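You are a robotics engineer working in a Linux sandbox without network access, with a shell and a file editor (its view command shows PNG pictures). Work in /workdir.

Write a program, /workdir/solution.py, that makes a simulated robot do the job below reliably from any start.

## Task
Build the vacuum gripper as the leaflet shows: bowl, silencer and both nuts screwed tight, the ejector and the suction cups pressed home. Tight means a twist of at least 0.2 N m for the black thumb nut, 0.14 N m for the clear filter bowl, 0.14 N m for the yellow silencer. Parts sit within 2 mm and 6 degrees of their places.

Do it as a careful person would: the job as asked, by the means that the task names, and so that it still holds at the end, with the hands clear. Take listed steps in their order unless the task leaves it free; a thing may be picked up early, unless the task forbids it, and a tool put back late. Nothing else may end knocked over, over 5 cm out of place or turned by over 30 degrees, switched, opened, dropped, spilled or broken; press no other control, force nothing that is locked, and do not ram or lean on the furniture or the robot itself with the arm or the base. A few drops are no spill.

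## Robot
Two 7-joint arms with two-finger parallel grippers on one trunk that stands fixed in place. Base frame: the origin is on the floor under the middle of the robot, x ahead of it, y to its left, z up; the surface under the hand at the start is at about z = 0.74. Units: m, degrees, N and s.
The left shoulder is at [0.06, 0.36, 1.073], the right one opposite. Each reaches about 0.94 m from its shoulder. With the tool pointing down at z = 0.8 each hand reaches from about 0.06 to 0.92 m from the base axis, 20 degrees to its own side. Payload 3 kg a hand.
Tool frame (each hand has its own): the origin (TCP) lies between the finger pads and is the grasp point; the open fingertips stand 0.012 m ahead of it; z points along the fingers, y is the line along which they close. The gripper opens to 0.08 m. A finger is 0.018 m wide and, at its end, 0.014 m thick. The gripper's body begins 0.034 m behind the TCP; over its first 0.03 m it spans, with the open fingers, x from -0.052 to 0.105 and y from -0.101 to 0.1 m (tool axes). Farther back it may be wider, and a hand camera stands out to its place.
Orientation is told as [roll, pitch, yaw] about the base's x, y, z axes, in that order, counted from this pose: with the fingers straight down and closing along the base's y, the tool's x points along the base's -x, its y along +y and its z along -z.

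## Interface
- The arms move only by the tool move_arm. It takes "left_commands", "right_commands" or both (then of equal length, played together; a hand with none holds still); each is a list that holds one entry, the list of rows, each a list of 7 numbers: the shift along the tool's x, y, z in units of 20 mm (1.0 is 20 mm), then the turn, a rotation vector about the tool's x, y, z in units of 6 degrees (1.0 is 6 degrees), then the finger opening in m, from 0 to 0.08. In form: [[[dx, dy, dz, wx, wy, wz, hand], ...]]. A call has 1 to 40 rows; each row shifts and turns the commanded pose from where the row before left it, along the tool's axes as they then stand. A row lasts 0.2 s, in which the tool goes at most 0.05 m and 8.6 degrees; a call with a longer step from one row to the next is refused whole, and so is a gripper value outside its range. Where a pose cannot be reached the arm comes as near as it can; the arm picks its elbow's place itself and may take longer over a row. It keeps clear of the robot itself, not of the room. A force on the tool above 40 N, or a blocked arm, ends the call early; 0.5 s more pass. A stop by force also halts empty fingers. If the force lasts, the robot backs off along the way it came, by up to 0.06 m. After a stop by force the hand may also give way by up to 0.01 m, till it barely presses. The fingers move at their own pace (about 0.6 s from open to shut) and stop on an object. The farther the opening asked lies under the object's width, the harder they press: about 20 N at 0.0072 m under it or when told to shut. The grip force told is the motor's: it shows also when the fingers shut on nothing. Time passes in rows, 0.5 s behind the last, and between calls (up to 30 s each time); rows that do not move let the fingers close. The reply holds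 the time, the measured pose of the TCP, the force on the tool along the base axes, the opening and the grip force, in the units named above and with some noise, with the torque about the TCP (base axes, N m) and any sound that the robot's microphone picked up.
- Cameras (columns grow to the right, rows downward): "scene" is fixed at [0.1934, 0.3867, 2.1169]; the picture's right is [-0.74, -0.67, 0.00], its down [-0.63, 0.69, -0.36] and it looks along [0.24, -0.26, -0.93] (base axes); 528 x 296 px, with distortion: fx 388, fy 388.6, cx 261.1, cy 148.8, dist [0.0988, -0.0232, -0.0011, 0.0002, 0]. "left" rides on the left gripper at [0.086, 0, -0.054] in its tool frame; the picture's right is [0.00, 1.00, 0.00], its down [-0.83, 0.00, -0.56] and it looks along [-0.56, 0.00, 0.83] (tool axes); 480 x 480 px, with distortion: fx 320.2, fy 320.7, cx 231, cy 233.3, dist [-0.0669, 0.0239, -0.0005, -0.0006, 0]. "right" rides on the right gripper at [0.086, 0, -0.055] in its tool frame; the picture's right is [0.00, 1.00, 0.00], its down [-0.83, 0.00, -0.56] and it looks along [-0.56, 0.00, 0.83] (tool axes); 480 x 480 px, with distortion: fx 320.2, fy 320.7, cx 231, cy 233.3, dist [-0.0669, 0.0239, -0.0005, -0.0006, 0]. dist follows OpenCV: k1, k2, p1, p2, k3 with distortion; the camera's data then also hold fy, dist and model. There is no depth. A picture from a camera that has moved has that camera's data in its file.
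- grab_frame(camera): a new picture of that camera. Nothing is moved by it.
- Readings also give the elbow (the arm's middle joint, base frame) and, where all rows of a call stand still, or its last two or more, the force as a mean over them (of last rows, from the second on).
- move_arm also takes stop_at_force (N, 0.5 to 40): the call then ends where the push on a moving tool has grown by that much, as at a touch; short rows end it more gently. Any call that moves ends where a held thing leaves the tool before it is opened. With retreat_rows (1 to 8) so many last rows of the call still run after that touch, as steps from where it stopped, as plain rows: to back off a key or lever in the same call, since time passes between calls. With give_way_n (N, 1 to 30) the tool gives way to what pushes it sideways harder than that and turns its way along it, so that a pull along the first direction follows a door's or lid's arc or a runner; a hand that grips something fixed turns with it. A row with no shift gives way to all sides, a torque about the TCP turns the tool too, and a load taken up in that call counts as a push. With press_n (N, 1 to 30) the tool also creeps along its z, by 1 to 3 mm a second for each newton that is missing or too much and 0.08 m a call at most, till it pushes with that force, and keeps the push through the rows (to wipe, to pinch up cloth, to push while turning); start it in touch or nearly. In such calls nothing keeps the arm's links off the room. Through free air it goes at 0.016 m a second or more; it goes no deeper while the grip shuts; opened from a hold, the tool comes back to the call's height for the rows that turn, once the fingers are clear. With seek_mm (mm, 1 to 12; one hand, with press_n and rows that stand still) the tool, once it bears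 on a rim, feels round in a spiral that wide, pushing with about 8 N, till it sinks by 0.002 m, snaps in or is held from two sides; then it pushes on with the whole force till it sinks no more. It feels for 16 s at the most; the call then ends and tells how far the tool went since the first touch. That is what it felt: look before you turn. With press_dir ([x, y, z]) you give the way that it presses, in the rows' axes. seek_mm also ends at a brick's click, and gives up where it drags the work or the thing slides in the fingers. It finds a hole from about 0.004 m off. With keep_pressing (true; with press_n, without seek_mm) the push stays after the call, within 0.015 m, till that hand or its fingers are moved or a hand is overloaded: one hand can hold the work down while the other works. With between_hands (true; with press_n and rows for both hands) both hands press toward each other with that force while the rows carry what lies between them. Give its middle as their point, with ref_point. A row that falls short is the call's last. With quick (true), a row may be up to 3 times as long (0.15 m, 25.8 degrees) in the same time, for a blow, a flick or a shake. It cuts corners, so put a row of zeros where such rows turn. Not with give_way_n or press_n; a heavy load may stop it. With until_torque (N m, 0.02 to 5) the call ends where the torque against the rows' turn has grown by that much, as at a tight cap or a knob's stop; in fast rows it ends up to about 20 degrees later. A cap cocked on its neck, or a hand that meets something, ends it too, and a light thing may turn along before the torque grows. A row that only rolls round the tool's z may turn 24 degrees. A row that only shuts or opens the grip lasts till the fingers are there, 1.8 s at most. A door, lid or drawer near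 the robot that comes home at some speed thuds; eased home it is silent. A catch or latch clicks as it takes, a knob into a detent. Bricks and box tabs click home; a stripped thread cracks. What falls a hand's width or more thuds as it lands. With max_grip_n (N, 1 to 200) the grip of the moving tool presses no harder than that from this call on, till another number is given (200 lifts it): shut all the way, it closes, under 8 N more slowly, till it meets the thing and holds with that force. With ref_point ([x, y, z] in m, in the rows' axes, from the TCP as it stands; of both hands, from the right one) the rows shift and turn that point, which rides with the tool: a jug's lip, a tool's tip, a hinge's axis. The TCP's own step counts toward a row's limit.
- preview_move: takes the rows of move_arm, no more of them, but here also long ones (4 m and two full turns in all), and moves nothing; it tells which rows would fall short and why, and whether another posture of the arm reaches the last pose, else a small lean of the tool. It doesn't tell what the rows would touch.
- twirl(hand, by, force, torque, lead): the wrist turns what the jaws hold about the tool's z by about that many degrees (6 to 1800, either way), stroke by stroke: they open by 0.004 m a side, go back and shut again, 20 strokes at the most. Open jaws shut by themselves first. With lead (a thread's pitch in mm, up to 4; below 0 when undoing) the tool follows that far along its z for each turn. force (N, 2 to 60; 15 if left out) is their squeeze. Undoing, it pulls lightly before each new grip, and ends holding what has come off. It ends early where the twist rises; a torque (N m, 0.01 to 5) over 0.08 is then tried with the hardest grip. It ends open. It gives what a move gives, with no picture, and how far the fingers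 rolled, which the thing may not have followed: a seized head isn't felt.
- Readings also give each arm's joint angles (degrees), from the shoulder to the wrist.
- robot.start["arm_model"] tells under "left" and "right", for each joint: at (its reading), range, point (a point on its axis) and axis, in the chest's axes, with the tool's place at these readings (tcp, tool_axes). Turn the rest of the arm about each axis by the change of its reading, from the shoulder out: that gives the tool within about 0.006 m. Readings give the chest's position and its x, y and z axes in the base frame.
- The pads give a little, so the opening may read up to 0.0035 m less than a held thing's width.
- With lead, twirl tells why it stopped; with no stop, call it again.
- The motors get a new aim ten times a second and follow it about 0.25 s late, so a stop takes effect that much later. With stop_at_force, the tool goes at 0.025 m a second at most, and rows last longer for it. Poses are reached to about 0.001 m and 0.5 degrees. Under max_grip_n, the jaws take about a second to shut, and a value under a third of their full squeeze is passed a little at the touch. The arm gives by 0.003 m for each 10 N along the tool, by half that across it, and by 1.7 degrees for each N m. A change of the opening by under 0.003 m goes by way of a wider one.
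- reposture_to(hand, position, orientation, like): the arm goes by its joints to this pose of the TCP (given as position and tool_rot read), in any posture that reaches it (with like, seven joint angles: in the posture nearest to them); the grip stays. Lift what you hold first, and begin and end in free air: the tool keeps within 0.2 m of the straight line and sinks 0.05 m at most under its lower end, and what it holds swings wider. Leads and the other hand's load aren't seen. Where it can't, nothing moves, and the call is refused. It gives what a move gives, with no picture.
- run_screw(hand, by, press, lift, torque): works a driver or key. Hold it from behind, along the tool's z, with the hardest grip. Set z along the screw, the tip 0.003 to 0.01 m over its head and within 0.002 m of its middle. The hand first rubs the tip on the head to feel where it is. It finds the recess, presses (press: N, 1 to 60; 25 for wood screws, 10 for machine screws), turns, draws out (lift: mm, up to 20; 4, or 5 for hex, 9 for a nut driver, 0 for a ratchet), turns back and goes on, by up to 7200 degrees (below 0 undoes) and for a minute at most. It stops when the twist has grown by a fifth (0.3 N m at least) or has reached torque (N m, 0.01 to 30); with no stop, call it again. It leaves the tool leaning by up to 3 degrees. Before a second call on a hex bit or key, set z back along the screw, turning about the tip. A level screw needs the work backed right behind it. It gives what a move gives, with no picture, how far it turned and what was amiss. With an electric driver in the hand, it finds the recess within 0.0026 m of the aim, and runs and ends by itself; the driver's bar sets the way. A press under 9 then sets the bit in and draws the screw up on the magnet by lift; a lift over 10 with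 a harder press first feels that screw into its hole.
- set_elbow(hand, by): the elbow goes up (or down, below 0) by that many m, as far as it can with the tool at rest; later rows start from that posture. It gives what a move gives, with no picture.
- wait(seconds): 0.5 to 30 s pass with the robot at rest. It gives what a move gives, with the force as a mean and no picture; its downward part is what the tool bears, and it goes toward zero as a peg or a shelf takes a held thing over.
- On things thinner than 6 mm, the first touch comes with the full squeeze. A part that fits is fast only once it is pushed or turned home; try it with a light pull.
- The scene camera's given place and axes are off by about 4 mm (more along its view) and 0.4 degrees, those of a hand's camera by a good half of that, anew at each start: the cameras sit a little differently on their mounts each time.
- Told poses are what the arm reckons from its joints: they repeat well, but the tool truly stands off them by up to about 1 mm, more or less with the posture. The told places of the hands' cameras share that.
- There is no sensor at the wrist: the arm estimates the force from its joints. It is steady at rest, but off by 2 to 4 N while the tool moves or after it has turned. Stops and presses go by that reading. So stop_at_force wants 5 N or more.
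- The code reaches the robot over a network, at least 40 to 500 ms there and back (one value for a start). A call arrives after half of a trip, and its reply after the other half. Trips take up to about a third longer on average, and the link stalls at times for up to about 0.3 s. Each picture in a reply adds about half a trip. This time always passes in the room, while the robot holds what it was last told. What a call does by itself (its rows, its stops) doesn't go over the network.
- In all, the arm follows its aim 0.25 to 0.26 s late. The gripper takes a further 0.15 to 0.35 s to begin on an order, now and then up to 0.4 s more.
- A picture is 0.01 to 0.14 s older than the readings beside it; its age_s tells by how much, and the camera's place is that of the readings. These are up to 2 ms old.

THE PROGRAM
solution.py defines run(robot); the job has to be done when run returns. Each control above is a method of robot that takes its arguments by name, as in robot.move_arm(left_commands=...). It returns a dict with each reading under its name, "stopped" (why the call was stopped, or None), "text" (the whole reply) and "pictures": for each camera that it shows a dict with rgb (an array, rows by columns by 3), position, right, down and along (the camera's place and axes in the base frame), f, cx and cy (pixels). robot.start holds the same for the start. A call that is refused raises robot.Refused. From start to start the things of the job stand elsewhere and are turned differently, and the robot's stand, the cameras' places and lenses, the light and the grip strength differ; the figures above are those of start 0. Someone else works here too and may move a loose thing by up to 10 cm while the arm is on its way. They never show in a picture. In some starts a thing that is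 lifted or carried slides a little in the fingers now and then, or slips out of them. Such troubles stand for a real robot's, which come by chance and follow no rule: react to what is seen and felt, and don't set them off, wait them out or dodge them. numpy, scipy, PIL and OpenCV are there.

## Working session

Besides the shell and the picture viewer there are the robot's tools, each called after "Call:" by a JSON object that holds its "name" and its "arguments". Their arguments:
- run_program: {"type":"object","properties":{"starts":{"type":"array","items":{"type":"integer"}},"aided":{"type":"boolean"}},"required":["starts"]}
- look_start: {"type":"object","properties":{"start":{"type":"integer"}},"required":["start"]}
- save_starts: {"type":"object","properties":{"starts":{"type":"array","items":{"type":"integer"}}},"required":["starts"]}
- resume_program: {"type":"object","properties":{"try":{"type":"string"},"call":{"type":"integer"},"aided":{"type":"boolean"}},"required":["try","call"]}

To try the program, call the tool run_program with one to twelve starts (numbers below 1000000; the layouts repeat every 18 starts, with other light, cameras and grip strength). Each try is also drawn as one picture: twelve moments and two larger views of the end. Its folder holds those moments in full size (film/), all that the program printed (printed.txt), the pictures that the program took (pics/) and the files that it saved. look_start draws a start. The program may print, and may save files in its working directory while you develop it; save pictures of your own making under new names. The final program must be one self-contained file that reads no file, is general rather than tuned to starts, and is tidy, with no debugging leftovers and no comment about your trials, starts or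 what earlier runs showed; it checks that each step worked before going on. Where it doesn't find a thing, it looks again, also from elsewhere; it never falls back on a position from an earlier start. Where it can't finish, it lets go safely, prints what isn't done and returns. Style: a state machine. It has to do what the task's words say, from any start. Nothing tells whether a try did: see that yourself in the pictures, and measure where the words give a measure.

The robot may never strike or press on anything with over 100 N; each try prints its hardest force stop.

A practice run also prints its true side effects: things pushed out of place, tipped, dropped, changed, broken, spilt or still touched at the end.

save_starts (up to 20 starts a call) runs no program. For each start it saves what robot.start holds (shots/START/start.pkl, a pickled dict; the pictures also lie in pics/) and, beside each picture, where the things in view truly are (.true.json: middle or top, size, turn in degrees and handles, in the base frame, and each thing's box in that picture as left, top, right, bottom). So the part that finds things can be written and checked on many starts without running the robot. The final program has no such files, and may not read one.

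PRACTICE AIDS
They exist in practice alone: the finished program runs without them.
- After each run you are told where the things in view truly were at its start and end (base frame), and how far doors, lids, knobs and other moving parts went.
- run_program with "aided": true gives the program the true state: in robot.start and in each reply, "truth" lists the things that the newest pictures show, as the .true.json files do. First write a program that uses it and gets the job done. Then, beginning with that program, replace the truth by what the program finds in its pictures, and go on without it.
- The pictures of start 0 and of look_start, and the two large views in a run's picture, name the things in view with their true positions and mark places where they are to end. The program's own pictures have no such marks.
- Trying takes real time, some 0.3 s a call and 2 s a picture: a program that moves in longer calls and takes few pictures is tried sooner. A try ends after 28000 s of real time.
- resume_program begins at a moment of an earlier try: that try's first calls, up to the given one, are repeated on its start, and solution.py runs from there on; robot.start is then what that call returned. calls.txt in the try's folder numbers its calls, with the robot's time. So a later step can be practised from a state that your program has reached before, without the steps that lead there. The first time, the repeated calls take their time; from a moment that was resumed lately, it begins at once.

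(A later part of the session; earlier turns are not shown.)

```bash
cd /workdir; cat src/c_arm.py src/d_bench.py
```

```text
# ---------------------------------------------------------------- arms

TOOL_AXES = np.diag([-1.0, 1.0, -1.0])      # the robot's tool axes in a hand's frame
TIP = 12.0                                  # the fingertips stand this far under the TCP
PAD = 4.0                                   # the middle of the pads does
WRIST = 207.0                               # the wrist joint stands this far over it
HAND_BOXES = (((-19, -102, 33), (19, 102, 147)),    # palm
              ((27, -17, 43), (52, 17, 82)),        # box on its back
              ((-106, -17, 46), (-28, 17, 98)),     # camera
              ((-44, -44, 92), (44, 44, 295)))      # wrist
ARM_SPAN = 700.0                            # shoulder to wrist, with the elbow still a little bent
SQUEEZE = 30                                # N


class Setback(Exception):
    """Something did not go as planned."""


class Stopped(Setback):
    """A move ended early, at a force or because a thing left the fingers."""


def room_for_hand(hand, opening, points):
    """How near these points come to a hand."""
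    half, boxes = opening / 2, list(HAND_BOXES)
    for inner, outer, low, high in ((0, 15, -TIP, 6), (4, 21, 6, 16), (10, 27, 16, 33)):
        boxes.append(((-10, half + inner, low), (10, half + outer, high)))
        boxes.append(((-10, -half - outer, low), (10, -half - inner, high)))
    points = hand.local(points[apart(points, hand.at) < 320])
    to_table = min(hand.place(list(product(*zip(*box))))[:, 2].min() for box in HAND_BOXES)
    return min(box_distance(points, *box).min(initial=to_table) for box in boxes)


class Arm:
    """One arm: keeps its commanded pose and turns paths into rows."""

    def __init__(self, robot, side):
        self.robot, self.side = robot, side
        self.sign = 1 if side == "left" else -1
        self.reply = start = robot.start
        shoulder = np.array(start["arm_model"][side]["point"][1]) @ np.array(start["chest axes"])
        self.shoulder = from_base(start["chest position"] + shoulder)
        self.rest = Pose(vec(370, self.shoulder[1] + 40 * (1 + self.sign), 330))
        self.mount = vec(*self.pose.local(from_base(start["pictures"][side]["position"])), 0, 0, 0)
        self.opening = min(80.0, self.width)
        self.aim = self.pose

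    def reading(self, name):
        return np.array(self.reply[f"{self.side}_{name}"], float)

    @property
    def at(self):
        return from_base(self.reading("position"))

    @property
    def pose(self):
        roll, tilt, yaw = self.reading("tool_rot")
        return self.unwound(Pose(self.at, yaw, tilt, roll))

    @property
    def width(self):
        return 1000 * float(self.reading("gripper_width"))

    @property
    def push(self):
        return self.reading("ft_force")[2]

    def heard(self, *sounds):
        return any(sound in str(self.reply.get("heard", "")) for sound in sounds)

    def look(self):
        picture = self.robot.grab_frame(camera=self.side)["pictures"][self.side]
        return View(picture, self.pose, self.width, self.mount)

    def outward(self, at):
        """Yaw of the line from the shoulder to a place."""
        return bearing(at - self.shoulder)

    def wrist_turn(self, pose):
        """How far the last joint stands from the middle of its range."""
        return wrap(pose.yaw - self.outward(pose.at) + 45 * self.sign)

    def unwound(self, pose):
        """The same pose, its yaw counted the way round that the wrist can go."""
        return replace(pose, yaw=wrap(pose.yaw, self.outward(pose.at) - 45 * self.sign))

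    def stretch(self, pose):
        """Distance from the shoulder to the wrist joint."""
        x, y, z = pose.local(self.shoulder)
        return np.hypot(np.hypot(x, y) - 88, z - WRIST)

    def reaches(self, pose, spare=0.0):
        return 225 + spare <= self.stretch(pose) <= ARM_SPAN - spare and abs(self.wrist_turn(pose)) <= 145

    def strain(self, pose):
        """A cost for awkward poses. With the wrist turned far, the arm swings its elbow out."""
        turn = abs(self.wrist_turn(pose))
        return 0.1 * turn + max(0.0, turn - 100) + 0.03 * self.stretch(pose)

    def row(self, pose):
        """The row that takes the commanded pose to `pose`, in the robot's steps of 0.1 mm and 0.1 degrees."""
        pose = Pose(pose.at.round(1), *np.round((pose.yaw, pose.tilt, pose.roll), 1))
        before, after = self.aim.axes @ TOOL_AXES, pose.axes @ TOOL_AXES
        shift = (pose.at - self.aim.at) @ before / 20
        spin = Rotation.from_matrix(before.T @ after).as_rotvec(degrees=True) / 6
        self.aim = pose
        return [round(float(value), 6) for value in (*shift, *spin, self.opening / 1000)]

    def line(self, goal, step=36.0, swing=8.0):
        """Rows along a straight line, none longer than `step` mm and `swing` degrees."""
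        start = self.aim
        turn = np.hypot(goal.yaw - start.yaw, goal.tilt - start.tilt)
        count = int(np.ceil(max(np.linalg.norm(goal.at - start.at) / step, turn / swing)))
        return [self.row(start.toward(goal, (i + 1) / count)) for i in range(count)]

    def spin(self, goal):
        """Rows that turn the hand quickly, which it may do only about its own axis."""
        upright = [self.row(Pose(self.aim.at, self.aim.yaw))] if self.aim.tilt or self.aim.roll else []
        return upright + self.line(goal, swing=23.8)

    def still(self, count=1):
        return [self.row(self.aim) for _ in range(count)]

    def jaws(self, opening):
        self.opening = opening
        return self.still()

    def play(self, rows, **options):
        for first in range(0, len(rows), 40):
            commands = {f"{self.side}_commands": [rows[first:first + 40]]}
            try:
                self.reply = self.robot.move_arm(**commands, **options)
            except self.robot.Refused as refusal:
                self.aim = self.pose
                raise Setback(refusal) from refusal
            short = [str(why) for name, why in self.reply.items() if "out of reach" in name]
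            if self.reply["stopped"] or short:
                self.aim = self.pose
                raise Stopped(self.reply["stopped"] or short[0])

    def play_until(self, rows, **options):
        """Plays rows that are to end early at a force or a torque; tells whether they did."""
        try:
            self.play(rows, **options)
        except Stopped as stop:
            if "force" not in str(stop) and "torque" not in str(stop):
                raise
            return True
        return False

    def move(self, *goals, step=36.0, settle=0):
        rows = [row for goal in goals for row in self.line(self.unwound(goal), step)]
        self.play(rows + self.still(settle))

    def lower(self, z, step=1.5):
        """Goes straight down to a height or to a touch; tells whether it touched."""
        goal = self.aim.at_height(z)
        touched = self.play_until(self.line(goal, step), stop_at_force=8)
        if touched and "asked" in self.reply["stopped"]:
            self.aim = goal.at_height(self.at[2])
        return touched

    def open(self, opening, squeeze=200):
        """Sets the fingers. If a jolt ends that early, they get some more time."""
        try:
            self.play(self.jaws(min(opening, 80.0)), max_grip_n=squeeze)
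        except Stopped:
            self.play(self.still(4))

    def shut(self):
        self.open(0, SQUEEZE)

    def go_to_rest(self):
        """Goes there by the joints, which also sets the elbow upright again."""
        turn = -self.sign * self.outward(self.rest.at)
        try:
            self.reply = self.robot.reposture_to(hand=self.side, position=to_base(self.rest.at), orientation=[0, 0, 0],
                                                 like=[turn, -45, 0, 155, 0, 70, turn])
        except self.robot.Refused:
            return self.move(self.rest)
        self.aim = self.pose

# ---------------------------------------------------------------- planning

TRAVEL = 140.0      # height of the TCP at which a hand and its load clear everything on the table
GAP = 10.0          # least room between the work and another thing
BACK_LEAN = -24     # tilt of a hand that takes a toppled part to stand it up


def cheapest(options, penalty):
    """The option with the least cost and penalty together, from pairs of cost and option."""
    least, choice = np.inf, None
    for cost, option in sorted(options, key=lambda pair: pair[0]):
        if cost >= least:
            break
        cost += penalty(option)
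        if cost < least:
            least, choice = cost, option
    if choice is None:
        raise Setback("there is no room or no reach for the next move")
    return choice


def crowding(room, least=2.0, enough=12.0):
    return np.inf if room < least else 2 * max(0.0, enough - room) ** 2


def hand_at(point, yaw, tilt=0.0):
    """The hand's pose with the middle of its pads on a point."""
    hand = Pose(point, yaw, tilt)
    return hand.shifted(PAD * hand.axes[:, 2])


def clear_of(floor, hand):
    """The hand, raised if need be so that its fingertips are just over this height."""
    return hand.shifted(UP * max(0.0, floor + 2 - hand.place([(-10, 0, -TIP), (10, 0, -TIP)])[:, 2].min()))


@dataclass(frozen=True)
class Grasp:
    """A way to grip a thing on the table: the hand's turn from the thing's yaw, its tilt and its shift ahead."""
    arm: Arm
    thing: Thing
    turn: float
    tilt: float
    along: float = 0.0

    @property
    def hand(self):
        kind, pose = self.thing.kind, self.thing.settled().pose
        point = pose.place(UP * (kind.height - 3 if kind is CUP and pose.tilt else kind.grip))
        hand = hand_at(point + self.along * heading(pose.yaw + self.turn), pose.yaw + self.turn, self.tilt)
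        return self.arm.unwound(clear_of(kind.floor, hand))


class Bench:
    """What is known to stand on the table, and the moves that there is room for."""

    def __init__(self, arms):
        self.arms = arms
        self.table = None
        self.work = None        # the body, with what has been put on it
        self.place = None       # where it is to stand
        self.loose = []         # everything else
        self.stray = []         # the lumps of a part that cannot be taken in the usual way
        self.chance = np.random.default_rng(0)

    @property
    def things(self):
        return [self.work, *self.loose]

    def parts(self, kind):
        return [thing for thing in self.loose if thing.kind is kind]

    def obstacles(self, *but):
        things = (*self.things, self.table.leaflet, self.table.wall)
        return np.vstack([thing.surface for thing in things if thing not in but])

    def allows(self, arm, hand):
        """Whether an arm gets to a pose while the other one rests."""
        return arm.reaches(hand) and all(other is arm or apart(hand.at, other.rest.at) > 200 for other in self.arms)

    def take_stock(self, views, mounted):
        """Finds the work and the parts that are not yet on it."""
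        table, kind = Table(views), assembly(mounted)
        self.table = self.table or table
        about = table.footprint(table.outside_body, range(0, 180, 4))
        poses = [about.turned(turn + slant) for turn in (0, 180) for slant in (-8, 0, 8)]
        fits = [fit(Thing(kind, pose), views, (8, 8, 0, 8, 0), reach=16) for pose in poses]
        fits += [Thing(kind, self.work.pose)] if self.work else []
        fits = [fit(work, views, (4, 4, 0, 3, 0), reach=8) for work in fits]
        work = max(fits, key=lambda work: sum(likeness(work, view) + ring_shows(work, view) for view in views))
        if max(likeness(work, view) for view in views) < 0.5:
            raise Setback("the body is not in sight")
        self.work, self.loose, earlier = work, [], self.loose
        for kind, count in Counter([STAND, *(step.kind for step in STEPS if step not in mounted)]).items():
            found = find(views, kind, [*self.things, self.table.leaflet], earlier)
            self.loose += [it for it in found if table.outside_body(*work.pose.local(it.middle)[:2]) >= 0][:count]

    def find_stray(self, views, kind, count):
        """If fewer parts than needed can be got at, looks for one that lies on the work, by it or oddly."""
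        awkward = [thing for thing in self.parts(kind) if not self.first_to_take([thing])]
        self.stray = []
        if kind.colour == "pale" or len(self.parts(kind)) - len(awkward) >= count:
            return
        known = [Thing(SHADE, self.work.pose), self.table.leaflet, *(it for it in self.things if it not in awkward)]
        for cloud in sorted(clouds(views, kind.colour, known), key=len, reverse=True):
            middle = cloud.mean(axis=0)
            if len(cloud) > 60 and apart(cloud, middle).max() < kind.span / 2 + 16 and self.table.margin(middle)[0] > 0:
                same = [thing for thing in awkward if apart(thing.middle, middle) < 25]
                stray = list(lumps(cloud, kind, self.obstacles(*same)))
                if self.first_to_take(stray, *same):
                    self.stray, self.loose = stray, [thing for thing in self.loose if thing not in same]
                    return

    def spot(self, thing, view, blockers=()):
        """Corrects a thing's pose from a close view; tells how far off it was."""
        kind, before = thing.kind, thing.settled()
        blockers = [*blockers, *(other for other in self.things if other is not thing)]
        fits = [fit(before, [view], before.leeway(4, 4), blockers, reach=16)]
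        for _, seen in sightings(view, kind):
            if (seen.offset(fits[0]) > 3 and apart(seen.middle, before.middle) < 45
                    and all(apart(seen.middle, other.middle) > 10 for other in blockers)):
                fits.append(fit(seen, [view], seen.leeway(4, 4), blockers, reach=8))
        scores = [likeness(seen, view, blockers) for seen in fits]
        if max(scores) < (0.7 if kind is BAR else 0.33):
            raise Setback(f"the {kind.name} is not where it was")
        best = fits[np.argmax(np.multiply(scores, [1.07, *(credence(seen, [before]) for seen in fits[1:])]))]
        thing.pose = (right_way_round(best, view) if best.pose.tilt else best).pose
        return thing.offset(before)

    def site(self, step, view, blockers=()):
        """Where a step's part belongs, from a close view. A bar has some play, and its fittings with it."""
        self.spot(self.work, view, blockers)
        site = step.on(self.work.pose).pose
        if step.y:
            bar = Thing(BAR, Pose(self.work.pose.place((step.x, 0, BLOCK)), site.yaw))
            bar = fit(bar, [view], (0.5, 0.5, 0, 1.5, 0), [self.work, *blockers], reach=6)
            site = Pose(bar.pose.place((step.y, 0, 0)), site.yaw)
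        return site.at_height(0)

    def gaps(self, place):
        """How near each round part stands to a place of the work. Nuts and cups must leave room for the bars."""
        return {thing: box_distance(abs(place.local(thing.middle)), (0, 0, 0),
                                    (95, 75, 99) if thing.kind in (NUT, CUP) else (92, 48, 99)) - thing.kind.width / 2
                for thing in self.loose if not thing.kind.period}

    def choose_place(self):
        """Finds a place where both arms can work on the body, each from its side; tells which parts stand there."""
        points, fixed = self.obstacles(self.work), self.obstacles(self.work, *self.gaps(self.work.pose))
        with_bars = Thing(assembly(STEPS[:6]), Pose(vec(0, 0, 0))).surface
        bar_hands = [[grasp.hand for _, grasp in self.grasps([bar]) if grasp.tilt == 0] for bar in self.parts(BAR)]
        options = []
        for x, y, yaw in product(range(330, 700, 10), range(-100, 161, 10), range(75, 106, 5)):
            cost = 0.5 * max(0, abs(x - 520) - 70) + 1.0 * max(0, abs(y) - 70) + 2 * abs(yaw - 90)
            options.append((cost + 0.1 * apart(vec(x, y), self.work.middle), Pose(vec(x, y, 0), yaw)))

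        @cache
        def near(x, y):
            return [cloud[apart(cloud, vec(x, y)) < 230] for cloud in (points, fixed)]

        def penalty(place):
            anything, staying = (abs(place.local(cloud)) for cloud in near(*place.at[:2]))
            room = box_distance(staying, (0, 0, 0), (92, 48, 400)).min(initial=99)
            sites = (step.on(place).pose.at for step in STEPS if step.y)
            if (room < GAP or self.table.margin(place.place(BODY.solids[0].corners)).min() < 15
                    or not all(arm.reaches(Pose(at, -45 * arm.sign), 30) for at in sites for arm in self.arms)):
                return np.inf
            gaps = np.array([room, *self.gaps(place).values()])
            tall = place.place(with_bars[with_bars[:, 2] > 40])
            at_bars = min((max((room_for_hand(hand, 36, tall) for hand in hands), default=99) for hands in bar_hands),
                          default=99)
            under_cameras = box_distance(anything, (150, 0, 32), (220, 25, 400)).min(initial=99) < 4
            return (150 * sum(gaps < GAP) + 0.08 * crowding(gaps[gaps >= GAP].min(), enough=32) + crowding(at_bars)
                    + 20 * under_cameras)

        self.place = cheapest(options, penalty)
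        return [thing for thing, gap in self.gaps(self.place).items() if gap < GAP]

    def grasps(self, things):
        """The ways within reach to grip one of these things, each with its cost. Those by the work go first."""
        for arm, thing in product(self.arms, things):
            kind, toppled = thing.kind, thing.pose.tilt
            turns = range(0, 360, 180 if kind.period or toppled % 180 else 15)
            tilts = ((0, BACK_LEAN) if toppled else range(-18, 46, 9) if isinstance(kind, Lump)
                     else range(0, -16 if kind.period else -31, -5))
            for turn, tilt, along in product(turns, tilts, (35, -35) if kind is BAR else (0,)):
                grasp = Grasp(arm, thing, turn, tilt, along)
                hand, rights_it = grasp.hand, tilt == BACK_LEAN and 180 in (turn, toppled)
                cost = 200 - 150 * rights_it if toppled else 10 * (along < 0) + 3 * abs(tilt)
                if self.allows(arm, hand):
                    yield cost + arm.strain(hand) + 0.7 * min(200, apart(thing.middle, self.work.middle)), grasp

    def grasp(self, things, *but, whim=0):
        """The best way to grip one of these things, if some others were not there; `whim` varies the choice."""
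        points = {thing: self.obstacles(thing, *but) for thing in things}

        def penalty(grasp):
            return crowding(room_for_hand(grasp.hand, grasp.thing.kind.width + 16, points[grasp.thing]), least=0.5)

        return cheapest([(cost + whim * self.chance.random(), grasp) for cost, grasp in self.grasps(things)], penalty)

    def first_to_take(self, things, *but):
        """These things, if one of them can be gripped; else the parts that keep the fingers from it."""
        def free(some, *gone):
            with suppress(Setback):
                return self.grasp(some, *gone)
            return None

        if free(things, *but):
            return things
        return [other for other in self.loose if other.kind is not STAND and other not in (*things, *but)
                and any(apart(other.middle, thing.middle) < 120 for thing in things)
                and free([other]) and free(things, other, *but)]

    def free_spot(self, arm, thing, hold, tilt, whim):
        """The pose in which a hand at this tilt can set its part down so that it can be taken again."""
        kind, points, slant = thing.kind, self.obstacles(thing), tilt + hold.tilt
        stance = min((0, *kind.lies), key=lambda stance: abs(stance - abs(slant)))
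        options = []
        for x, y in product(range(340, 720, 20), range(-260, 400, 20)):
            spot = vec(x, y, 0)
            room = min(apart(points, spot).min(), apart(self.place.at, spot) - 110, self.table.margin(spot)[0] - 40)
            for turn in range(-80, 41, 20) if room > 0.6 * kind.span + 12 else ():
                yaw = arm.outward(spot) + arm.sign * turn
                hand = clear_of(0, kind.resting(spot, yaw, slant).hand_for(hold))
                wrist = Pose(hand.place(WRIST * UP), yaw).at_height(0)
                if arm.reaches(hand, 60) and self.allows(arm, wrist):
                    cost = 0.05 * apart(spot, thing.middle) + 0.5 * max(0, 60 + kind.span / 2 - room)
                    part = kind.resting(spot, yaw + 180 * (slant < 0), stance)
                    options.append((cost + whim * self.chance.random(), (hand, part)))

        def penalty(option):
            hand, part = option
            again = Grasp(arm, Thing(kind, part), 180, BACK_LEAN).hand if stance % 180 else replace(hand, tilt=-10)
            room = min(room_for_hand(pose, kind.width + 16, points) for pose in (hand, again))
            return crowding(room, 6, 10) if arm.reaches(again) else np.inf

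        return cheapest(options, penalty)[0]

    def yaw_at(self, arm, site, hold, opening, turns):
        """The best of these turns from the site's yaw, for a hand that has the site at `hold`."""
        points, options = self.obstacles(), []
        points = points[(apart(points, site.at) > 16) & (points[:, 2] > BLOCK + BAR.top + 2)]
        for turn in turns:
            hand = site.turned(turn).hand_for(hold)
            if arm.reaches(hand):
                facing = heading(hand.yaw) @ (self.work.pose.at - site.at)
                options.append((arm.strain(hand) - 0.2 * facing, hand))
        return cheapest(options, lambda hand: crowding(max(0, room_for_hand(hand, opening, points)), 0, 10)).yaw

    def way(self, start, goal, height=TRAVEL):
        """Poses that lead over the things on the table and stay in front of the leaflet."""
        def drawn_back(pose):
            leaflet = self.table.leaflet.pose
            return pose.shifted(-heading(leaflet.yaw) * max(0.0, leaflet.local(pose.at)[0] + 70))

        up, over = (pose.at_height(max(height, pose.at[2])) for pose in (start, goal))
        if self.table is None:
            return [up, over, goal]
        first, last = (replace(pose, tilt=min(pose.tilt, 12)) for pose in (up, over))
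        return [up, first, drawn_back(first), drawn_back(last), last, over, goal]
```

```bash
cd /workdir; cat src/e_job.py
```

```text
# ---------------------------------------------------------------- the job

# Where the hands look from: x, z and tilt, then y for the left hand and for the right one.
STATIONS = ((432, 278, 12, 420, -300), (432, 278, 12, 170, -50), (575, 282, 10, 80, -150),
            (701, 288, 5, 200, -50), (701, 288, 5, 480, -300), (575, 282, 10, 320, -340))
PATIENCE = 12       # setbacks allowed on one step
TOLERANCE = 2.0     # a part is home if it is no higher than this


class Job:
    """The state machine. Each state is a method that acts, checks and returns the next state."""

    def __init__(self, robot):
        self.arms = Arm(robot, "left"), Arm(robot, "right")
        self.bench = Bench(self.arms)
        self.todo = list(STEPS)
        self.mounted = []           # steps whose parts are on the work, home or not
        self.placed = self.calibrated = False
        self.setbacks = self.surveys = 0
        self.arm = self.arms[0]     # the one that works on the part
        self.load = None            # the thing in its fingers, as it stood on the table
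        self.taken_at = None        # the hand's pose when it took that thing
        self.tight = False
        self.hold = None            # that thing's pose in the hand
        self.site = None            # where the part goes
        self.foot = None            # the part's height on the work, as last felt

    @property
    def step(self):
        return self.todo[0]

    def run(self):
        state = self.survey
        while state:
            try:
                state = state()
            except Setback as setback:
                print(f"Setback in {state.__name__}: {setback}")
                self.setbacks += 1
                state = self.recover if self.setbacks <= PATIENCE else self.finish

    # ---- moves that several states use

    def other(self, arm):
        return self.arms[arm is self.arms[0]]

    def travel(self, arm, goal, settle=0):
        arm.move(*self.bench.way(arm.aim, goal), settle=settle)

    def park(self, arm):
        if apart(arm.aim.at, arm.rest.at) > 10:
            arm.move(*self.bench.way(arm.aim, arm.rest, height=190)[:2])
            arm.go_to_rest()

    def look_from(self, arm, pose):
        self.travel(arm, pose, settle=3)
        return arm.look()

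    def pick(self, things):
        """Grips one of these things, after a close look has shown it where it was thought to be."""
        for _ in range(4):
            grasp = self.bench.grasp(things, whim=10 * self.setbacks)
            arm, thing = grasp.arm, grasp.thing
            self.arm, arm.opening = arm, thing.kind.width + 16
            self.park(self.other(arm))
            view = self.look_from(arm, grasp.hand.at_height(105 if thing in self.bench.stray else 85))
            if thing in self.bench.stray or self.bench.spot(thing, view) < 7:
                break
        else:
            raise Setback(f"the {thing.kind.name} does not keep still")
        hand, pose = grasp.hand, thing.settled().pose
        if thing not in self.bench.stray:
            arm.move(hand.at_height(thing.kind.height + TIP + 12), step=15)
        self.grip(hand, thing.kind)
        self.load, self.taken_at = thing, hand
        tilt = pose.tilt if grasp.turn == 0 and pose.tilt < 180 else -pose.tilt
        self.hold = Pose(arm.pose.local(pose.at) * (1, 0, 1), 0, tilt - hand.tilt)

    def grip(self, hand, kind):
        """Brings the open fingers down around a thing and shuts them on it."""
        arm = self.arm
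        if arm.lower(hand.at[2] + 5, step=4) or arm.lower(hand.at[2], step=2) and arm.at[2] > hand.at[2] + 1:
            raise Setback(f"the fingers met something on their way to the {kind.name}")
        arm.shut()
        self.check_grip(kind)

    def set_down(self, hand):
        """Lowers the load till it stands on the table, and lets go of it."""
        arm, load, self.load = self.arm, self.load, None
        if not arm.lower(hand.at[2] + 6, step=4):
            arm.lower(hand.at[2] - 1)
        arm.open(load.kind.width + 16)
        arm.move(arm.aim.shifted(40 * UP), step=12)

    def count_as_mounted(self, part):
        self.bench.loose.remove(part)
        self.mounted.append(self.step)
        self.load = None

    def holds(self, kind):
        least, most = (6, kind.span) if isinstance(kind, Lump) else (kind.width - 4.5, kind.width)
        return least < self.arm.width < most + 2.5

    def check_grip(self, kind):
        if not self.holds(kind):
            raise Setback(f"the {kind.name} is not in the fingers")

    def hand_for(self, foot):
        """The hand's pose with the held part over its site, its foot at this height."""
        return self.arm.unwound(self.site.at_height(foot).hand_for(self.hold))

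    def slide_on(self):
        """Lowers the held part till it bears; tells how far it went."""
        before = self.foot
        self.arm.lower(self.hand_for(self.step.rest - 4).at[2])
        self.foot = self.arm.at[2] - self.hand_for(0).at[2]
        return before - self.foot

    def wiggle(self, radius):
        """Circles the part on the rim that it bears on, with a light push."""
        arm, rows = self.arm, []
        middle = arm.aim.carrying(self.hold).shifted(-1.5 * UP)
        for angle in range(0, 406, 45):
            part = middle.shifted(radius * heading(angle)).turned(radius * heading(2 * angle)[1])
            rows += arm.line(part.hand_for(self.hold))
        arm.play(rows + arm.line(middle.hand_for(self.hold)))

    def turning_hand(self, swing):
        """The hand's pose on a threaded part, turned by a share of its swing."""
        step = self.step
        hand = hand_at(self.site.at + UP * (self.foot + step.kind.grip + 1.5), self.site.yaw)
        return self.arm.unwound(hand).turned(swing * step.swing)

    # ---- states

    def survey(self):
        """Looks over the whole table with both hands, each time from other places."""
        shift = 30 * min(self.surveys, 1) * (heading(120 * self.surveys) + (-1, 1, 0))
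        self.surveys += 1
        views = []
        for arm in self.arms:
            self.park(self.other(arm))
            arm.opening = 80.0
            own = [self.look_from(arm, Pose(vec(x, ys[arm.sign < 0], z) + shift, 0, tilt))
                   for x, z, tilt, *ys in STATIONS]
            if not self.calibrated:
                arm.mount = calibrate(own, arm.mount)
            views += own
        self.bench.take_stock(views, self.mounted)
        needed = [step for step in self.todo if step.kind is self.step.kind and step not in self.mounted]
        self.bench.find_stray(views, self.step.kind, len(needed))
        return self.choose

    def choose(self):
        if not self.todo:
            return self.finish
        if not self.placed:
            return self.place_body
        if not self.calibrated:
            return self.calibrate_cameras
        return self.check if self.step in self.mounted else self.fetch

    def place_body(self):
        """Sets the body down between the arms, once there is room for it."""
        body = self.bench.work
        self.pick(self.bench.choose_place() or [body])
        if self.load is not body:
            return self.set_aside
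        arm, place = self.arm, self.bench.place
        goal = Pose(place.at, wrap(place.yaw, arm.aim.yaw, 180)).hand_for(self.hold)
        if not arm.reaches(goal):
            goal = Pose(place.at, goal.yaw + 180).hand_for(self.hold)
        arm.move(*self.bench.way(arm.aim, goal.shifted(8 * UP), height=goal.at[2] + 62), step=20)
        arm.move(goal, step=3)
        self.check_grip(body.kind)
        arm.open(body.kind.width + 16)
        body.pose = Pose(place.at, body.pose.yaw + goal.yaw - self.taken_at.yaw)
        self.load, self.placed = None, True
        return self.choose

    def calibrate_cameras(self):
        """Each hand looks at the body from three sides, which shows how its camera sits."""
        body = self.bench.work
        for arm in (self.arm, self.other(self.arm)):
            self.park(self.other(arm))
            arm.opening, views = 56.0, []
            for turn in (-70, 0, 70):
                yaw = arm.outward(body.pose.at) - arm.sign * (45 + turn)
                views.append(self.look_from(arm, Pose(body.pose.at + 150 * UP, yaw)))
            self.bench.spot(body, views[1])
            arm.mount = calibrate(views, arm.mount, body)
        self.calibrated = True
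        return self.choose

    def fetch(self):
        """Takes the step's part, or first another one that is in its way."""
        kind = self.step.kind
        parts = self.bench.stray or self.bench.parts(kind)
        if not parts:
            raise Setback(f"no {kind.name} is in sight")
        self.park(self.arm)
        self.pick(self.bench.first_to_take(parts))
        if self.load in self.bench.stray:
            return self.pull_clear
        return self.aim if self.load.kind is kind and not self.load.pose.tilt else self.set_aside

    def pull_clear(self):
        """Draws a stray part out from under a bar."""
        arm, work = self.arm, self.bench.work
        above = work.surface[work.surface[:, 2] > max(BLOCK + 6, arm.at[2])]
        if self.step.kind in (NUT, CUP) and apart(above, self.load.middle).min(initial=99) < 18:
            away = heading(wrap(arm.aim.yaw, bearing(self.load.middle - work.middle), 180))
            arm.play_until(arm.line(arm.aim.shifted(40 * away + UP), step=4), stop_at_force=8)
        self.hold = replace(self.hold, at=-PAD * UP)
        return self.set_aside

    def set_aside(self):
        """Sets a part down on a free spot, as near upright as the grip on it allows."""
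        arm, part, tilt = self.arm, self.load, self.taken_at.tilt
        if tilt == BACK_LEAN and self.hold.tilt < 0:
            tilt = min(-self.hold.tilt, 66 if part.kind.grip > 30 else 48)
        hand = self.bench.free_spot(arm, part, self.hold, tilt, whim=10 * self.setbacks)
        self.travel(arm, hand.shifted(40 * UP))
        self.check_grip(part.kind)
        self.set_down(hand)
        if part.kind.name == BAR.name:      # a finger tips it over if it stands on its edge
            arm.move(hand.shifted(12 * UP), hand.shifted(12 * UP + (-1) ** self.surveys * 45 * hand.axes[:, 1]), step=6)
        self.setbacks += 0.5
        return self.finish if self.setbacks > PATIENCE else self.survey

    def aim(self):
        """Carries the part over its site and looks where exactly that is."""
        arm, step = self.arm, self.step
        site = step.on(self.bench.work.pose).pose
        turns = range(0, 360, step.kind.period or 15)
        yaw = self.bench.yaw_at(arm, site, self.hold, step.kind.width + 9, turns)
        view = self.look_from(arm, Pose(site.at, yaw).at_height(92).hand_for(self.hold))
        self.check_grip(step.kind)
        seen = self.bench.site(step, view, [Thing(step.kind, arm.pose.carrying(self.hold))])
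        self.site = seen.turned(yaw - site.yaw)
        self.foot = step.entry + 6
        arm.move(self.hand_for(step.entry + 14), step=12)
        if arm.lower(self.hand_for(self.foot).at[2], step=3):
            raise Setback(f"the {step.kind.name} touched too early")
        return self.insert

    def insert(self):
        """Lowers the part into or onto its site, and wiggles it where it catches."""
        step, radius = self.step, 1.0
        self.slide_on()
        while self.foot > step.rest + 1.2 and radius < 3.5:
            self.wiggle(radius)
            radius = 1.0 if self.slide_on() > 3 else radius + 1
        self.check_grip(step.kind)
        if self.foot > (step.entry + step.rest) / 2 + 1:
            raise Setback(f"the {step.kind.name} does not go on")
        self.foot = min(self.foot, step.rest)
        return self.press if step.seat < step.rest and not step.pitch else self.release

    def press(self):
        """Pushes the part on in small steps till it has snapped in. The arm yields outward as it pushes."""
        arm, start, snapped = self.arm, self.arm.aim, False
        outward, home = heading(arm.outward(start.at)), self.hand_for(self.step.seat).at[2]
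        for z in np.arange(start.at[2] - 2, home - 16, -2):
            arm.move(start.at_height(z).shifted(-0.35 * max(0.0, arm.at[2] - z - 1) * outward))
            if snapped or arm.push > 20 or arm.at[2] < home - 6:
                break
            snapped = arm.heard("snap", "click")
        arm.move(start.at_height(arm.at[2]))
        return self.release

    def release(self):
        arm = self.arm
        arm.move(arm.aim.at_height(arm.at[2]))
        arm.open(self.step.kind.width + 9)
        if self.load:
            self.count_as_mounted(self.load)
        arm.move(arm.aim.at_height(105), step=12)
        return self.steady if self.step.pitch else self.check

    def steady(self):
        """One hand holds the body by its far end, and the other gets ready to turn the part."""
        step, work = self.step, self.bench.work
        self.arm = arm = self.arms[int(work.pose.place((step.x, 0, 0))[1] < work.pose.at[1])]
        holder, far_end = self.other(arm), vec(-np.sign(step.x) * STUD, 0, 0)
        self.park(arm)
        holder.opening = 40.0

        def facing(either):
            return wrap(work.pose.yaw, -90 * either.sign, 180)

        def holding(tilt):
            hand = Pose(work.pose.place(far_end), facing(holder), tilt).at_height(50 if step.kind is NUT else 45)
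            return hand.shifted((8 if step.kind is NUT else 5) * hand.axes[:, 2])

        self.bench.spot(work, self.look_from(holder, holding(0).at_height(110)))
        points = self.bench.obstacles(work)
        hand = cheapest([(abs(tilt + 30), holding(tilt)) for tilt in (-30, -26, -22)],
                        lambda hand: crowding(room_for_hand(hand, 40, points), 0, 10))
        holder.move(hand.at_height(90))
        if holder.lower(hand.at[2], step=4) and holder.at[2] > hand.at[2] + 2:
            raise Setback("the holding hand met something on its way to the stud")
        holder.shut()
        if holder.width < 3:
            raise Setback("the holding hand missed the stud")
        arm.opening = step.kind.width + 9
        view = self.look_from(arm, Pose(step.on(work.pose).pose.at, facing(arm)).at_height(110))
        self.site = replace(self.bench.site(step, view, [Thing(fingers(holder.width), holder.pose)]), yaw=facing(arm))
        arm.move(self.turning_hand(0).shifted(25 * UP), step=12)
        self.grip(self.turning_hand(0), step.kind)
        return self.run_down

    def run_down(self):
        """Spins the part down its thread with quick, light strokes, to just short of its seat."""
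        arm, step, rows = self.arm, self.step, []
        lead = step.pitch * 2 * step.swing / 360
        count = int((min(self.foot, step.rest) - step.seat) / lead) - 1
        for stroke in range(count):
            rows += arm.jaws(step.kind.width + 7) + arm.spin(self.turning_hand(1))
            rows += arm.jaws(step.kind.width - 5.5)
            rows += arm.spin(self.turning_hand(-1).shifted(-UP * (1.5 if stroke < 3 else 0.3)))
            self.foot -= lead
            if stroke % 3 == 2 or stroke == count - 1:
                with suppress(Stopped):
                    arm.play(rows, max_grip_n=200)
                    self.check_grip(step.kind)
                rows = []
        return self.tighten

    def tighten(self):
        """Turns on till the twist has risen in two strokes running, then till the fingers slip on the part."""
        arm, step = self.arm, self.step
        risen = 0
        for stroke in range(16):
            arm.open(step.kind.width + 7)
            arm.play(arm.spin(self.turning_hand(1)))
            arm.shut()
            self.check_grip(step.kind)
            self.foot = max(step.seat, self.foot - step.pitch * 2 * step.swing / 360)
            rows = arm.line(arm.aim.turned(-2 * step.swing), swing=16)
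            if risen < 2:
                risen = risen + 1 if arm.play_until(rows, until_torque=0.25) else 0
            else:
                risen = 2 if arm.play_until(rows) else risen + 1
            if risen == 4:
                break
        arm.open(step.kind.width + 9)
        arm.move(self.turning_hand(0))
        arm.move(arm.aim.at_height(110), step=12)
        self.other(arm).open(40)
        self.tight = risen == 4
        return self.check

    def check(self):
        """Feels with the fingertips whether the part is there and home."""
        arm, step, kind = self.arm, self.step, self.step.kind
        self.park(self.other(arm))
        site = step.on(self.bench.work.pose).pose
        self.hold = Pose(-UP * (kind.top + TIP))
        yaw = self.bench.yaw_at(arm, site, self.hold, kind.width / 2, range(0, 360, kind.period or 15))
        arm.opening = kind.width + 9
        view = self.look_from(arm, Pose(site.at, yaw).at_height(115))
        seen = self.bench.site(step, view)
        self.site = seen.turned(yaw - site.yaw)
        arm.open(kind.width / 2)
        arm.move(self.hand_for(step.entry + 4), step=12)
        touched = arm.lower(self.hand_for(step.seat - 8).at[2], step=2)
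        self.foot = arm.at[2] - TIP - kind.top
        arm.move(arm.aim.shifted(8 * UP))
        felt = Thing(kind, seen.at_height(self.foot))
        askew = kind is BAR and likeness(fit(felt, [view], (1, 1, 0.5, 1.5, 0), reach=5), view) < 0.3
        if askew or not touched or self.foot < step.seat - 3:
            self.mounted.remove(step)
            raise Setback(f"the {kind.name} is not on the work")
        if self.foot > step.seat + TOLERANCE or (step.pitch and not self.tight):
            self.setbacks += 1
            print(f"The {kind.name} is not home yet")
            if self.setbacks > PATIENCE:
                return self.finish
            return self.steady if step.pitch and self.foot < step.rest + 1.2 else self.take_again
        self.bench.work.kind = assembly(self.mounted)
        self.todo.pop(0)
        self.setbacks, self.tight = 0, False
        return self.choose

    def take_again(self):
        """Grips a part that stands too high on the work."""
        arm, kind = self.arm, self.step.kind
        self.hold = Pose(vec(-35 * (kind is BAR), 0, -kind.grip - PAD))
        self.foot = max(self.foot, self.step.seat)
        arm.open(kind.width + 12)
        arm.move(self.hand_for(self.foot).at_height(arm.aim.at[2] + 20), step=12)
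        self.grip(self.hand_for(self.foot), kind)
        return self.insert

    def let_go(self):
        """Puts back what the working hand has taken, opens both hands and lifts them clear."""
        for arm in (self.arm, self.other(self.arm)):
            if arm is self.arm and self.load:
                if self.holds(self.load.kind):
                    self.travel(arm, self.taken_at.shifted(25 * UP))
                    self.set_down(self.taken_at)
                self.load = None
            arm.open(max(arm.opening, arm.width + 10))
            arm.move(arm.aim.at_height(max(TRAVEL, arm.aim.at[2])), step=12)

    def recover(self):
        """Frees the hands. A part that has left the fingers by the work may have fallen into its place."""
        load, work = self.load, self.bench.work
        lost = load in self.bench.loose and not self.holds(load.kind) and apart(self.arm.at, work.middle) < 130
        self.let_go()
        if not lost:
            return self.survey
        self.count_as_mounted(load)
        return self.check

    def finish(self):
        for action in (self.let_go, *(partial(self.park, arm) for arm in self.arms)):
            with suppress(Setback):
                action()
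        left = ", ".join(step.kind.name for step in self.todo)
        print(f"Not done: {left}." if left else "The vacuum gripper is built.")


def run(robot):
    Job(robot).run()
```

```bash
cd /workdir; cat dev/wrap.py; cat dev/ev.py; cat dev/ed.py; cat dev/t9.py; ls runs | tail -30; df -h /workdir | tail -1
```

```text
# ======== development wrapper
import pickle, time, traceback
np.set_printoptions(suppress=True, precision=1, linewidth=250)
_N = {'body':'body','filter element':'element','filter bowl':'bowl','ejector':'ejector','silencer':'silencer','cross bar':'bar','thumb nut':'nut','suction cup':'cup'}
_S=STEPS; _I=lambda m:next(i for i,s in enumerate(_S) if (s.kind,s.x,s.y)==(m.kind,m.x,m.y))
class Spy:
    def __init__(s, r): s.r=r; s.start=r.start; s.Refused=r.Refused; s.n=0; s.truth=[]; s.t=0; s.f=open('calls.log','w'); s.job=None; s.state=''; s.pics=0
    def __getattr__(s, name):
        def call(**k):
            try: o=getattr(s.r,name)(**k)
            except s.r.Refused as e:
                print('   REFUSED',name,e); raise
            s.n+=1; s.truth=o.get('truth',s.truth); s.t=o.get('t',s.t)
            if name=='grab_frame': s.pic=o['pictures'][k['camera']]; return o
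            if name=='preview_move': return o
            side=k.get('hand') or ('left' if 'left_commands' in k else 'right')
            opts={a:b for a,b in k.items() if 'commands' not in a}
            extra={a:b for a,b in o.items() if not a.startswith(('left_','right_','chest','stopped')) and a not in('text','t','truth','pictures') and 'allow' not in a and 'so far' not in a and name!='set_elbow'}
            at=from_base(o[side+'_position'])
            line='%d %.1f %s %s %s n%d %s at%s rot%s F%s Tz%s w%.1f g%.0f j%s %s %s %s'%(s.n,s.t,s.state,name[:4],side[0],len(k.get(side+'_commands',[[]])[0]),opts or '',at,o[side+'_tool_rot'],o[side+'_ft_force'],o[side+'_torque'][2],o[side+'_gripper_width']*1000,o[side+'_gripper_force'],np.int32(o[side+'_joint angles']),extra or '',(o['stopped'] or '')[:150],s.rel(at))
            print(line,file=s.f,flush=True)
            if extra and not (list(extra)==['heard'] and extra['heard']=='snap'): print('   NOTE',s.n,s.t,s.state,str(extra)[:300])
            return o
        return call
    def near(s,name,at): return min((t for t in s.truth if name in t['name']),key=lambda t:np.linalg.norm(from_base(t['centre'])-at),default=None)
    def rel(s,at):
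        if not s.job or not s.job.todo: return ''
        t=s.near(_N[s.job.step.kind.name] if s.job.placed else 'body',at); B=s.near('body',at); x=''
        if t: x+='| part-tcp%s foot %.0f yaw %d tilt %d'%(from_base(t['centre'])-at,t['foot_top_z'][0]*1000-740,t['yaw'],t['tilt'])
        if B: x+=' body%s %d'%(from_base(B['centre'])[:2],B['yaw'])
        return x
def _state(name):
    f=getattr(Job,name)
    def g(self,*a):
        SPY.state=name; c=time.process_time(); n=SPY.n
        try: pickle.dump({k:v for k,v in self.__dict__.items()},open('job_%04d_%s.pkl'%(n,name),'wb')) if name in SAVE else 0
        except Exception as e: print('nosave',e)
        try: return f(self,*a)
        finally:
            print('%4d %6.1f %-10s %-8s %s foot %s w%.1f cpu%.1f %s'%(n,SPY.t,name[:10],_N[self.step.kind.name] if self.todo else '',self.arm.side[0],None if self.foot is None else round(self.foot,1),self.arm.width,time.process_time()-c,SPY.rel(self.arm.at) if name!='check' else ''),flush=True)
    g.__name__=name; setattr(Job,name,g)
Arm.__getstate__=lambda s:{k:({a:b for a,b in v.items() if a!='pictures'} if k=='reply' else v) for k,v in s.__dict__.items() if k!='robot'}
_look=Arm.look
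def look(self):
    v=_look(self); j=SPY.job; d=dict(SPY.pic); d['rgb']=cv2.imencode('.png',np.asarray(d['rgb']))[1]
    P=lambda p:None if p is None else (p.at,p.yaw,p.tilt)
    d.update(truth=SPY.truth,side=self.side,mount=self.mount,read={k:x for k,x in self.reply.items() if k not in('pictures','truth','arm_model')},hold=P(j.hold),work=P(j.bench.work and j.bench.work.pose),step=_I(j.step) if j.todo else 12,mounted=[_I(m) for m in j.mounted],loose=[(t.kind.name,P(t.pose)) for t in j.bench.loose])
    pickle.dump(d,open('v%04d_%s.pkl'%(SPY.n,SPY.state),'wb')); return v
Arm.look=look
_spot=Bench.spot
def spot(self,thing,view,blockers=()):
    try: r=_spot(self,thing,view,blockers); return r
    finally:
        t=SPY.near(_N[thing.kind.name],thing.middle)
        print('        spot %s L%.2f z%.1f'%(_N[thing.kind.name],likeness(thing,view,blockers),thing.pose.at[2]),'err',t and (thing.pose.at-from_base(t['centre']))[:2] if not thing.pose.tilt else t and (thing.middle-from_base(t['centre'])),t and t['tilt'])
Bench.spot=spot
_wig=Job.wiggle
def wiggle(self,r): print('        wiggle',r,'at foot %.1f'%self.foot,SPY.rel(self.arm.at)); return _wig(self,r)
Job.wiggle=wiggle
SAVE=()
def run(robot):
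    global SPY, STEPS
    if not SCREW:
        STEPS=tuple(replace(s,seat=s.rest,pitch=0) if s.pitch else s for s in STEPS)
        chk=Job.check
        def check(self):
            global TOLERANCE
            TOLERANCE=5.9 if self.step.kind is CUP else 2.0
            try: return chk(self)
            except Setback as e:
                if self.step.kind is CUP and 'not on the work' in str(e) and self.foot>38:
                    self.mounted.append(self.step); self.bench.work.kind=assembly(self.mounted); self.todo.pop(0); self.setbacks=0; return self.choose
                raise
        Job.check=check
    if ONLY: STEPS=tuple(s for s in STEPS if _N[s.kind.name] in ONLY)+tuple(s for s in STEPS if _N[s.kind.name] not in ONLY)
    if ONLY:
        ch=Job.choose; Job.choose=lambda s: ch(s) if s.todo and _N[s.step.kind.name] in ONLY else s.finish
    for n in STATES: _state(n)
    SPY=Spy(robot); job=SPY.job=Job(SPY); rng0=np.random.default_rng(int(np.asarray(robot.start['pictures']['left']['rgb']).sum()))
    if DROP:
        fetch=Job.fetch; dropped=[]
        def f(self):
            nxt=fetch(self); arm=self.arm; thing=self.load; B=self.bench
            if dropped.count(self.step)>=DROPS or _N[thing.kind.name] not in DROP or nxt!=self.aim: return nxt
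            dropped.append(self.step); self.setbacks=0; SPY.state='drop'; pts=B.obstacles(thing)
            c=[thing.middle+r*heading(a) for r in (40,80) for a in range(0,360,20)]
            goal=max(c,key=lambda p:min(apart(pts,p).min(),B.table.margin(p)[0]-150,40)+10*rng0.random()-0.03*apart(p,B.work.middle))
            up=arm.aim.at_height(DROPZ); arm.move(up,replace(up.shifted((goal-thing.middle)*(1,1,0)),tilt=rng0.uniform(*DROPTILT))); arm.open(thing.kind.width+12); arm.play(arm.still(8)); arm.look()
            print('   FELL %s'%thing.kind.name,(lambda t:t and (from_base(t['centre']),t['tilt'],t['yaw']))(SPY.near(_N[thing.kind.name],arm.at)))
            raise Setback('DROPPED on purpose')
        f.__name__='fetch'; Job.fetch=f
    if OVER:
        aim=Job.aim; dropped=set(); rng=np.random.default_rng(int(np.asarray(robot.start['pictures']['left']['rgb']).sum()))
        def a(self):
            arm=self.arm; thing=self.load
            if thing.kind in dropped or _N[thing.kind.name] not in OVER or rng.random()>1/sum(s.kind is thing.kind for s in self.todo): return aim(self)
            dropped.add(thing.kind); SPY.state='drop'; site=self.step.on(self.bench.work.pose).pose
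            yaw=self.bench.yaw_at(arm,site,self.hold,thing.kind.width+9,range(0,360,thing.kind.period or 15))
            goal=arm.unwound(Pose(site.at,yaw).hand_for(self.hold).at_height(140)); up=arm.aim.at_height(140)
            back=rng.uniform(0,50); arm.move(up,goal.toward(up,back/apart(goal.at,up.at))); arm.open(thing.kind.width+12); arm.play(arm.still(4)); arm.shut(); arm.look()
            print('   FELL %s back %.0f'%(thing.kind.name,back),(lambda t:t and (self.bench.work.pose.local(from_base(t['centre'])),t['tilt'],t['yaw']))(SPY.near(_N[thing.kind.name],arm.aim.carrying(self.hold).at)))
            raise Setback('DROPPED on purpose')
        a.__name__='aim'; Job.aim=a
    if SKIP:
        rec=Job.recover
        def recover(self):
            r=rec(self)
            if self.setbacks>=5 and self.placed: print('SKIPPED',self.step.kind.name); self.todo.pop(0); self.setbacks=0; return self.survey
            return r
        Job.recover=recover
    try:
        job.run()
        if FINAL:
            job.survey(); print('final',job.bench.work.pose,[(t.kind.name,t.pose.at) for t in job.bench.loose])
    except Exception: traceback.print_exc(file=__import__('sys').stdout)
    print('\n'*2500)
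STATES='survey place_body calibrate_cameras fetch pull_clear set_aside aim insert press release steady run_down tighten check take_again recover finish'.split()
DROPS=1; DROPZ=100; DROPTILT=(10,40); ONLY=(); DROP=(); OVER=(); SCREW=True; SKIP=False; FINAL=False
# events per run, compact
import sys,re,glob,numpy as np
from scipy.spatial.transform import Rotation as R
for d in sys.argv[1:]:
    L=[l.rstrip() for l in open(d+'/printed.txt') if l.strip()]; out=[]; last=''; wig=[]
    for l in L:
        w=l.split()
        if re.match(r' *\d+ +[\d.]+ \w+',l):
            last=w[0]+' '+w[3][:4]
            if w[2]=='set_aside': out.append('%s UP^%s'%(last,(re.search(r'tilt (\d+)',l) or [0,'?'])[1]))
            if w[2]=='pull_clear': out.append('%s LUMP %s'%(last,w[7]))
            if w[2]=='insert':
                if len(wig)>2: out.append('%s wig %s'%(last,','.join(wig)))
                wig=[]
        elif 'wiggle' in l: wig.append('%.0f'%float(w[4]))
        elif re.search('FELL|Setback|SKIP|not home|Trace|Error|REFUSED|Not done|is built|crack',l): out.append(last+' '+re.sub(r'Setback in |stopped in row |the |; commanded.*| hand','',l.strip().replace('the ',''))[:75])
    print(d[-3:].lstrip('t'),'w%d'%sum('wiggle' in l for l in L),'|',' | '.join(out))
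    prev=None; out=[]
    for l in open(d+'/calls.log'):
        m=re.search(r'rot\[(.*?)\].* w([\d.-]+) g(\d+).*part-tcp\[(.*?)\] foot (\S+) yaw (\S+) tilt (\d+)',l)
        if not m: prev=None; continue
        st=l.split()[2]; rot=eval(m[1]); w=float(m[2]); g=int(m[3]); p=np.array(m[4].split(),float)
        q=p@R.from_euler('xyz',rot,degrees=True).as_matrix(); cur=(q,int(m[7]),w,l.split()[4])
        if g>8 and st in('fetch','aim','place_body') and w>3:
            if prev and prev[3]==cur[3] and (np.linalg.norm(q-prev[0])>2.5 or abs(cur[1]-prev[1])>3): out.append('%s w%.0f %s^%d'%(l.split()[0],w,(q-prev[0]).round().astype(int),cur[1]))
            prev=cur
        else: prev=None
    if out: print('    slides',' | '.join(out))
def sub(f,a,b,n=1):
    s=open(f).read(); assert s.count(a)>=1,(f,a); open(f,'w').write(s.replace(a,b) if n==0 else s.replace(a,b,n))
def cut(f,a,b,new):
    s=open(f).read(); i=s.index(a); j=s.index(b,i+1) if b else len(s); open(f,'w').write(s[:i]+new+s[j:])
G='/workdir/src/a_geom.py'; A='/workdir/src/c_arm.py'; J='/workdir/src/e_job.py'; B='/workdir/src/d_bench.py'; T='/workdir/src/b1_things.py'; V='/workdir/src/b2_vision.py'; W='/workdir/dev/wrap.py'
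# offline: stock taking + work place + grasp plans on the survey pictures
exec(open('dev/v.py').read())
for _f in ('c_arm','d_bench','e_job'): exec(compile(open('/workdir/src/%s.py'%_f).read(),'/workdir/src/%s.py'%_f,'exec'))
class R: pass
ims=[]
for s in map(int,sys.argv[1:]):
    R.start=pickle.load(open('shots/%d/start.pkl'%(s%18),'rb')); arms=Arm(R,'left'),Arm(R,'right'); B=Bench(arms)
    vs=[load(f) for f in sorted(glob.glob('runs/01[34]_start%d/s??.pkl'%s))]
    for side in('left','right'): calibrate([v for v in vs if v.side==side],M0)
    t0=time.process_time(); B.take_stock(vs,[]); t1=time.process_time(); B.choose_place(); P=B.place; t2=time.process_time()
    out='%d n%d place %s %.0f |'%(s%18,len(B.loose),P.at[:2],P.yaw)
    im=np.uint8(np.clip(B.table.margins*3,0,120)+100*(B.table.margins>0))[...,None].repeat(3,2)
    def dots(pts,c):
        for p in ((pts-Table.CORNER)/5).astype(int):
            if 0<=p[0]<240 and 0<=p[1]<340: im[p[0],p[1]]=c
    dots(B.obstacles(),(0,0,200))
    B.grasp([B.work]); B.work.pose=P; dots(B.work.surface,(0,160,0)); ims.append(im[::-1,::-1])
    for i,st in enumerate(STEPS):
        g=B.grasp([t for t in B.loose if t.kind is st.kind]); a,t,h=g.arm,g.thing,g.hand; room=room_for_hand(h,t.kind.width+16,B.obstacles(t))
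        hold=Pose(h.local(t.pose.at_height(0).at),0,-h.tilt); B.loose.remove(t)
        if "-v" in os.environ.get("V",""): print(i,a.side,h,[(a.wrist_turn(st.on(P).pose.turned(u).hand_for(hold)),a.stretch(st.on(P).pose.turned(u).hand_for(hold))) for u in(0,180)],P)
        y=B.yaw_at(a,st.on(P).pose,hold,t.kind.width+9,range(0,360,t.kind.period or 15)); B.work.kind=assembly(STEPS[:i+1])
        out+=' %s%d%s>%d'%(a.side[0].upper(),h.tilt,'(%d)'%room if room<12 else '',wrap(y))
    print(out,'| %.1f %.1f %.1f'%(t1-t0,t2-t1,time.process_time()-t2),flush=True)
mont(ims,5,'view/a.png')
025_start84
025_start85
025_start86
025_start87
025_start88
025_start89
025_start90
025_start91
025_start92
025_start93
026_start94
026_start95
026_start96
026_start97
027_start100
027_start101
027_start102
027_start103
027_start104
027_start96
027_start98
027_start99
028_start79
028_start81
028_start83
028_start85
029_start79
029_start81
029_start83
029_start85
/dev/vda        252G  8.0G   74G  10% /
```

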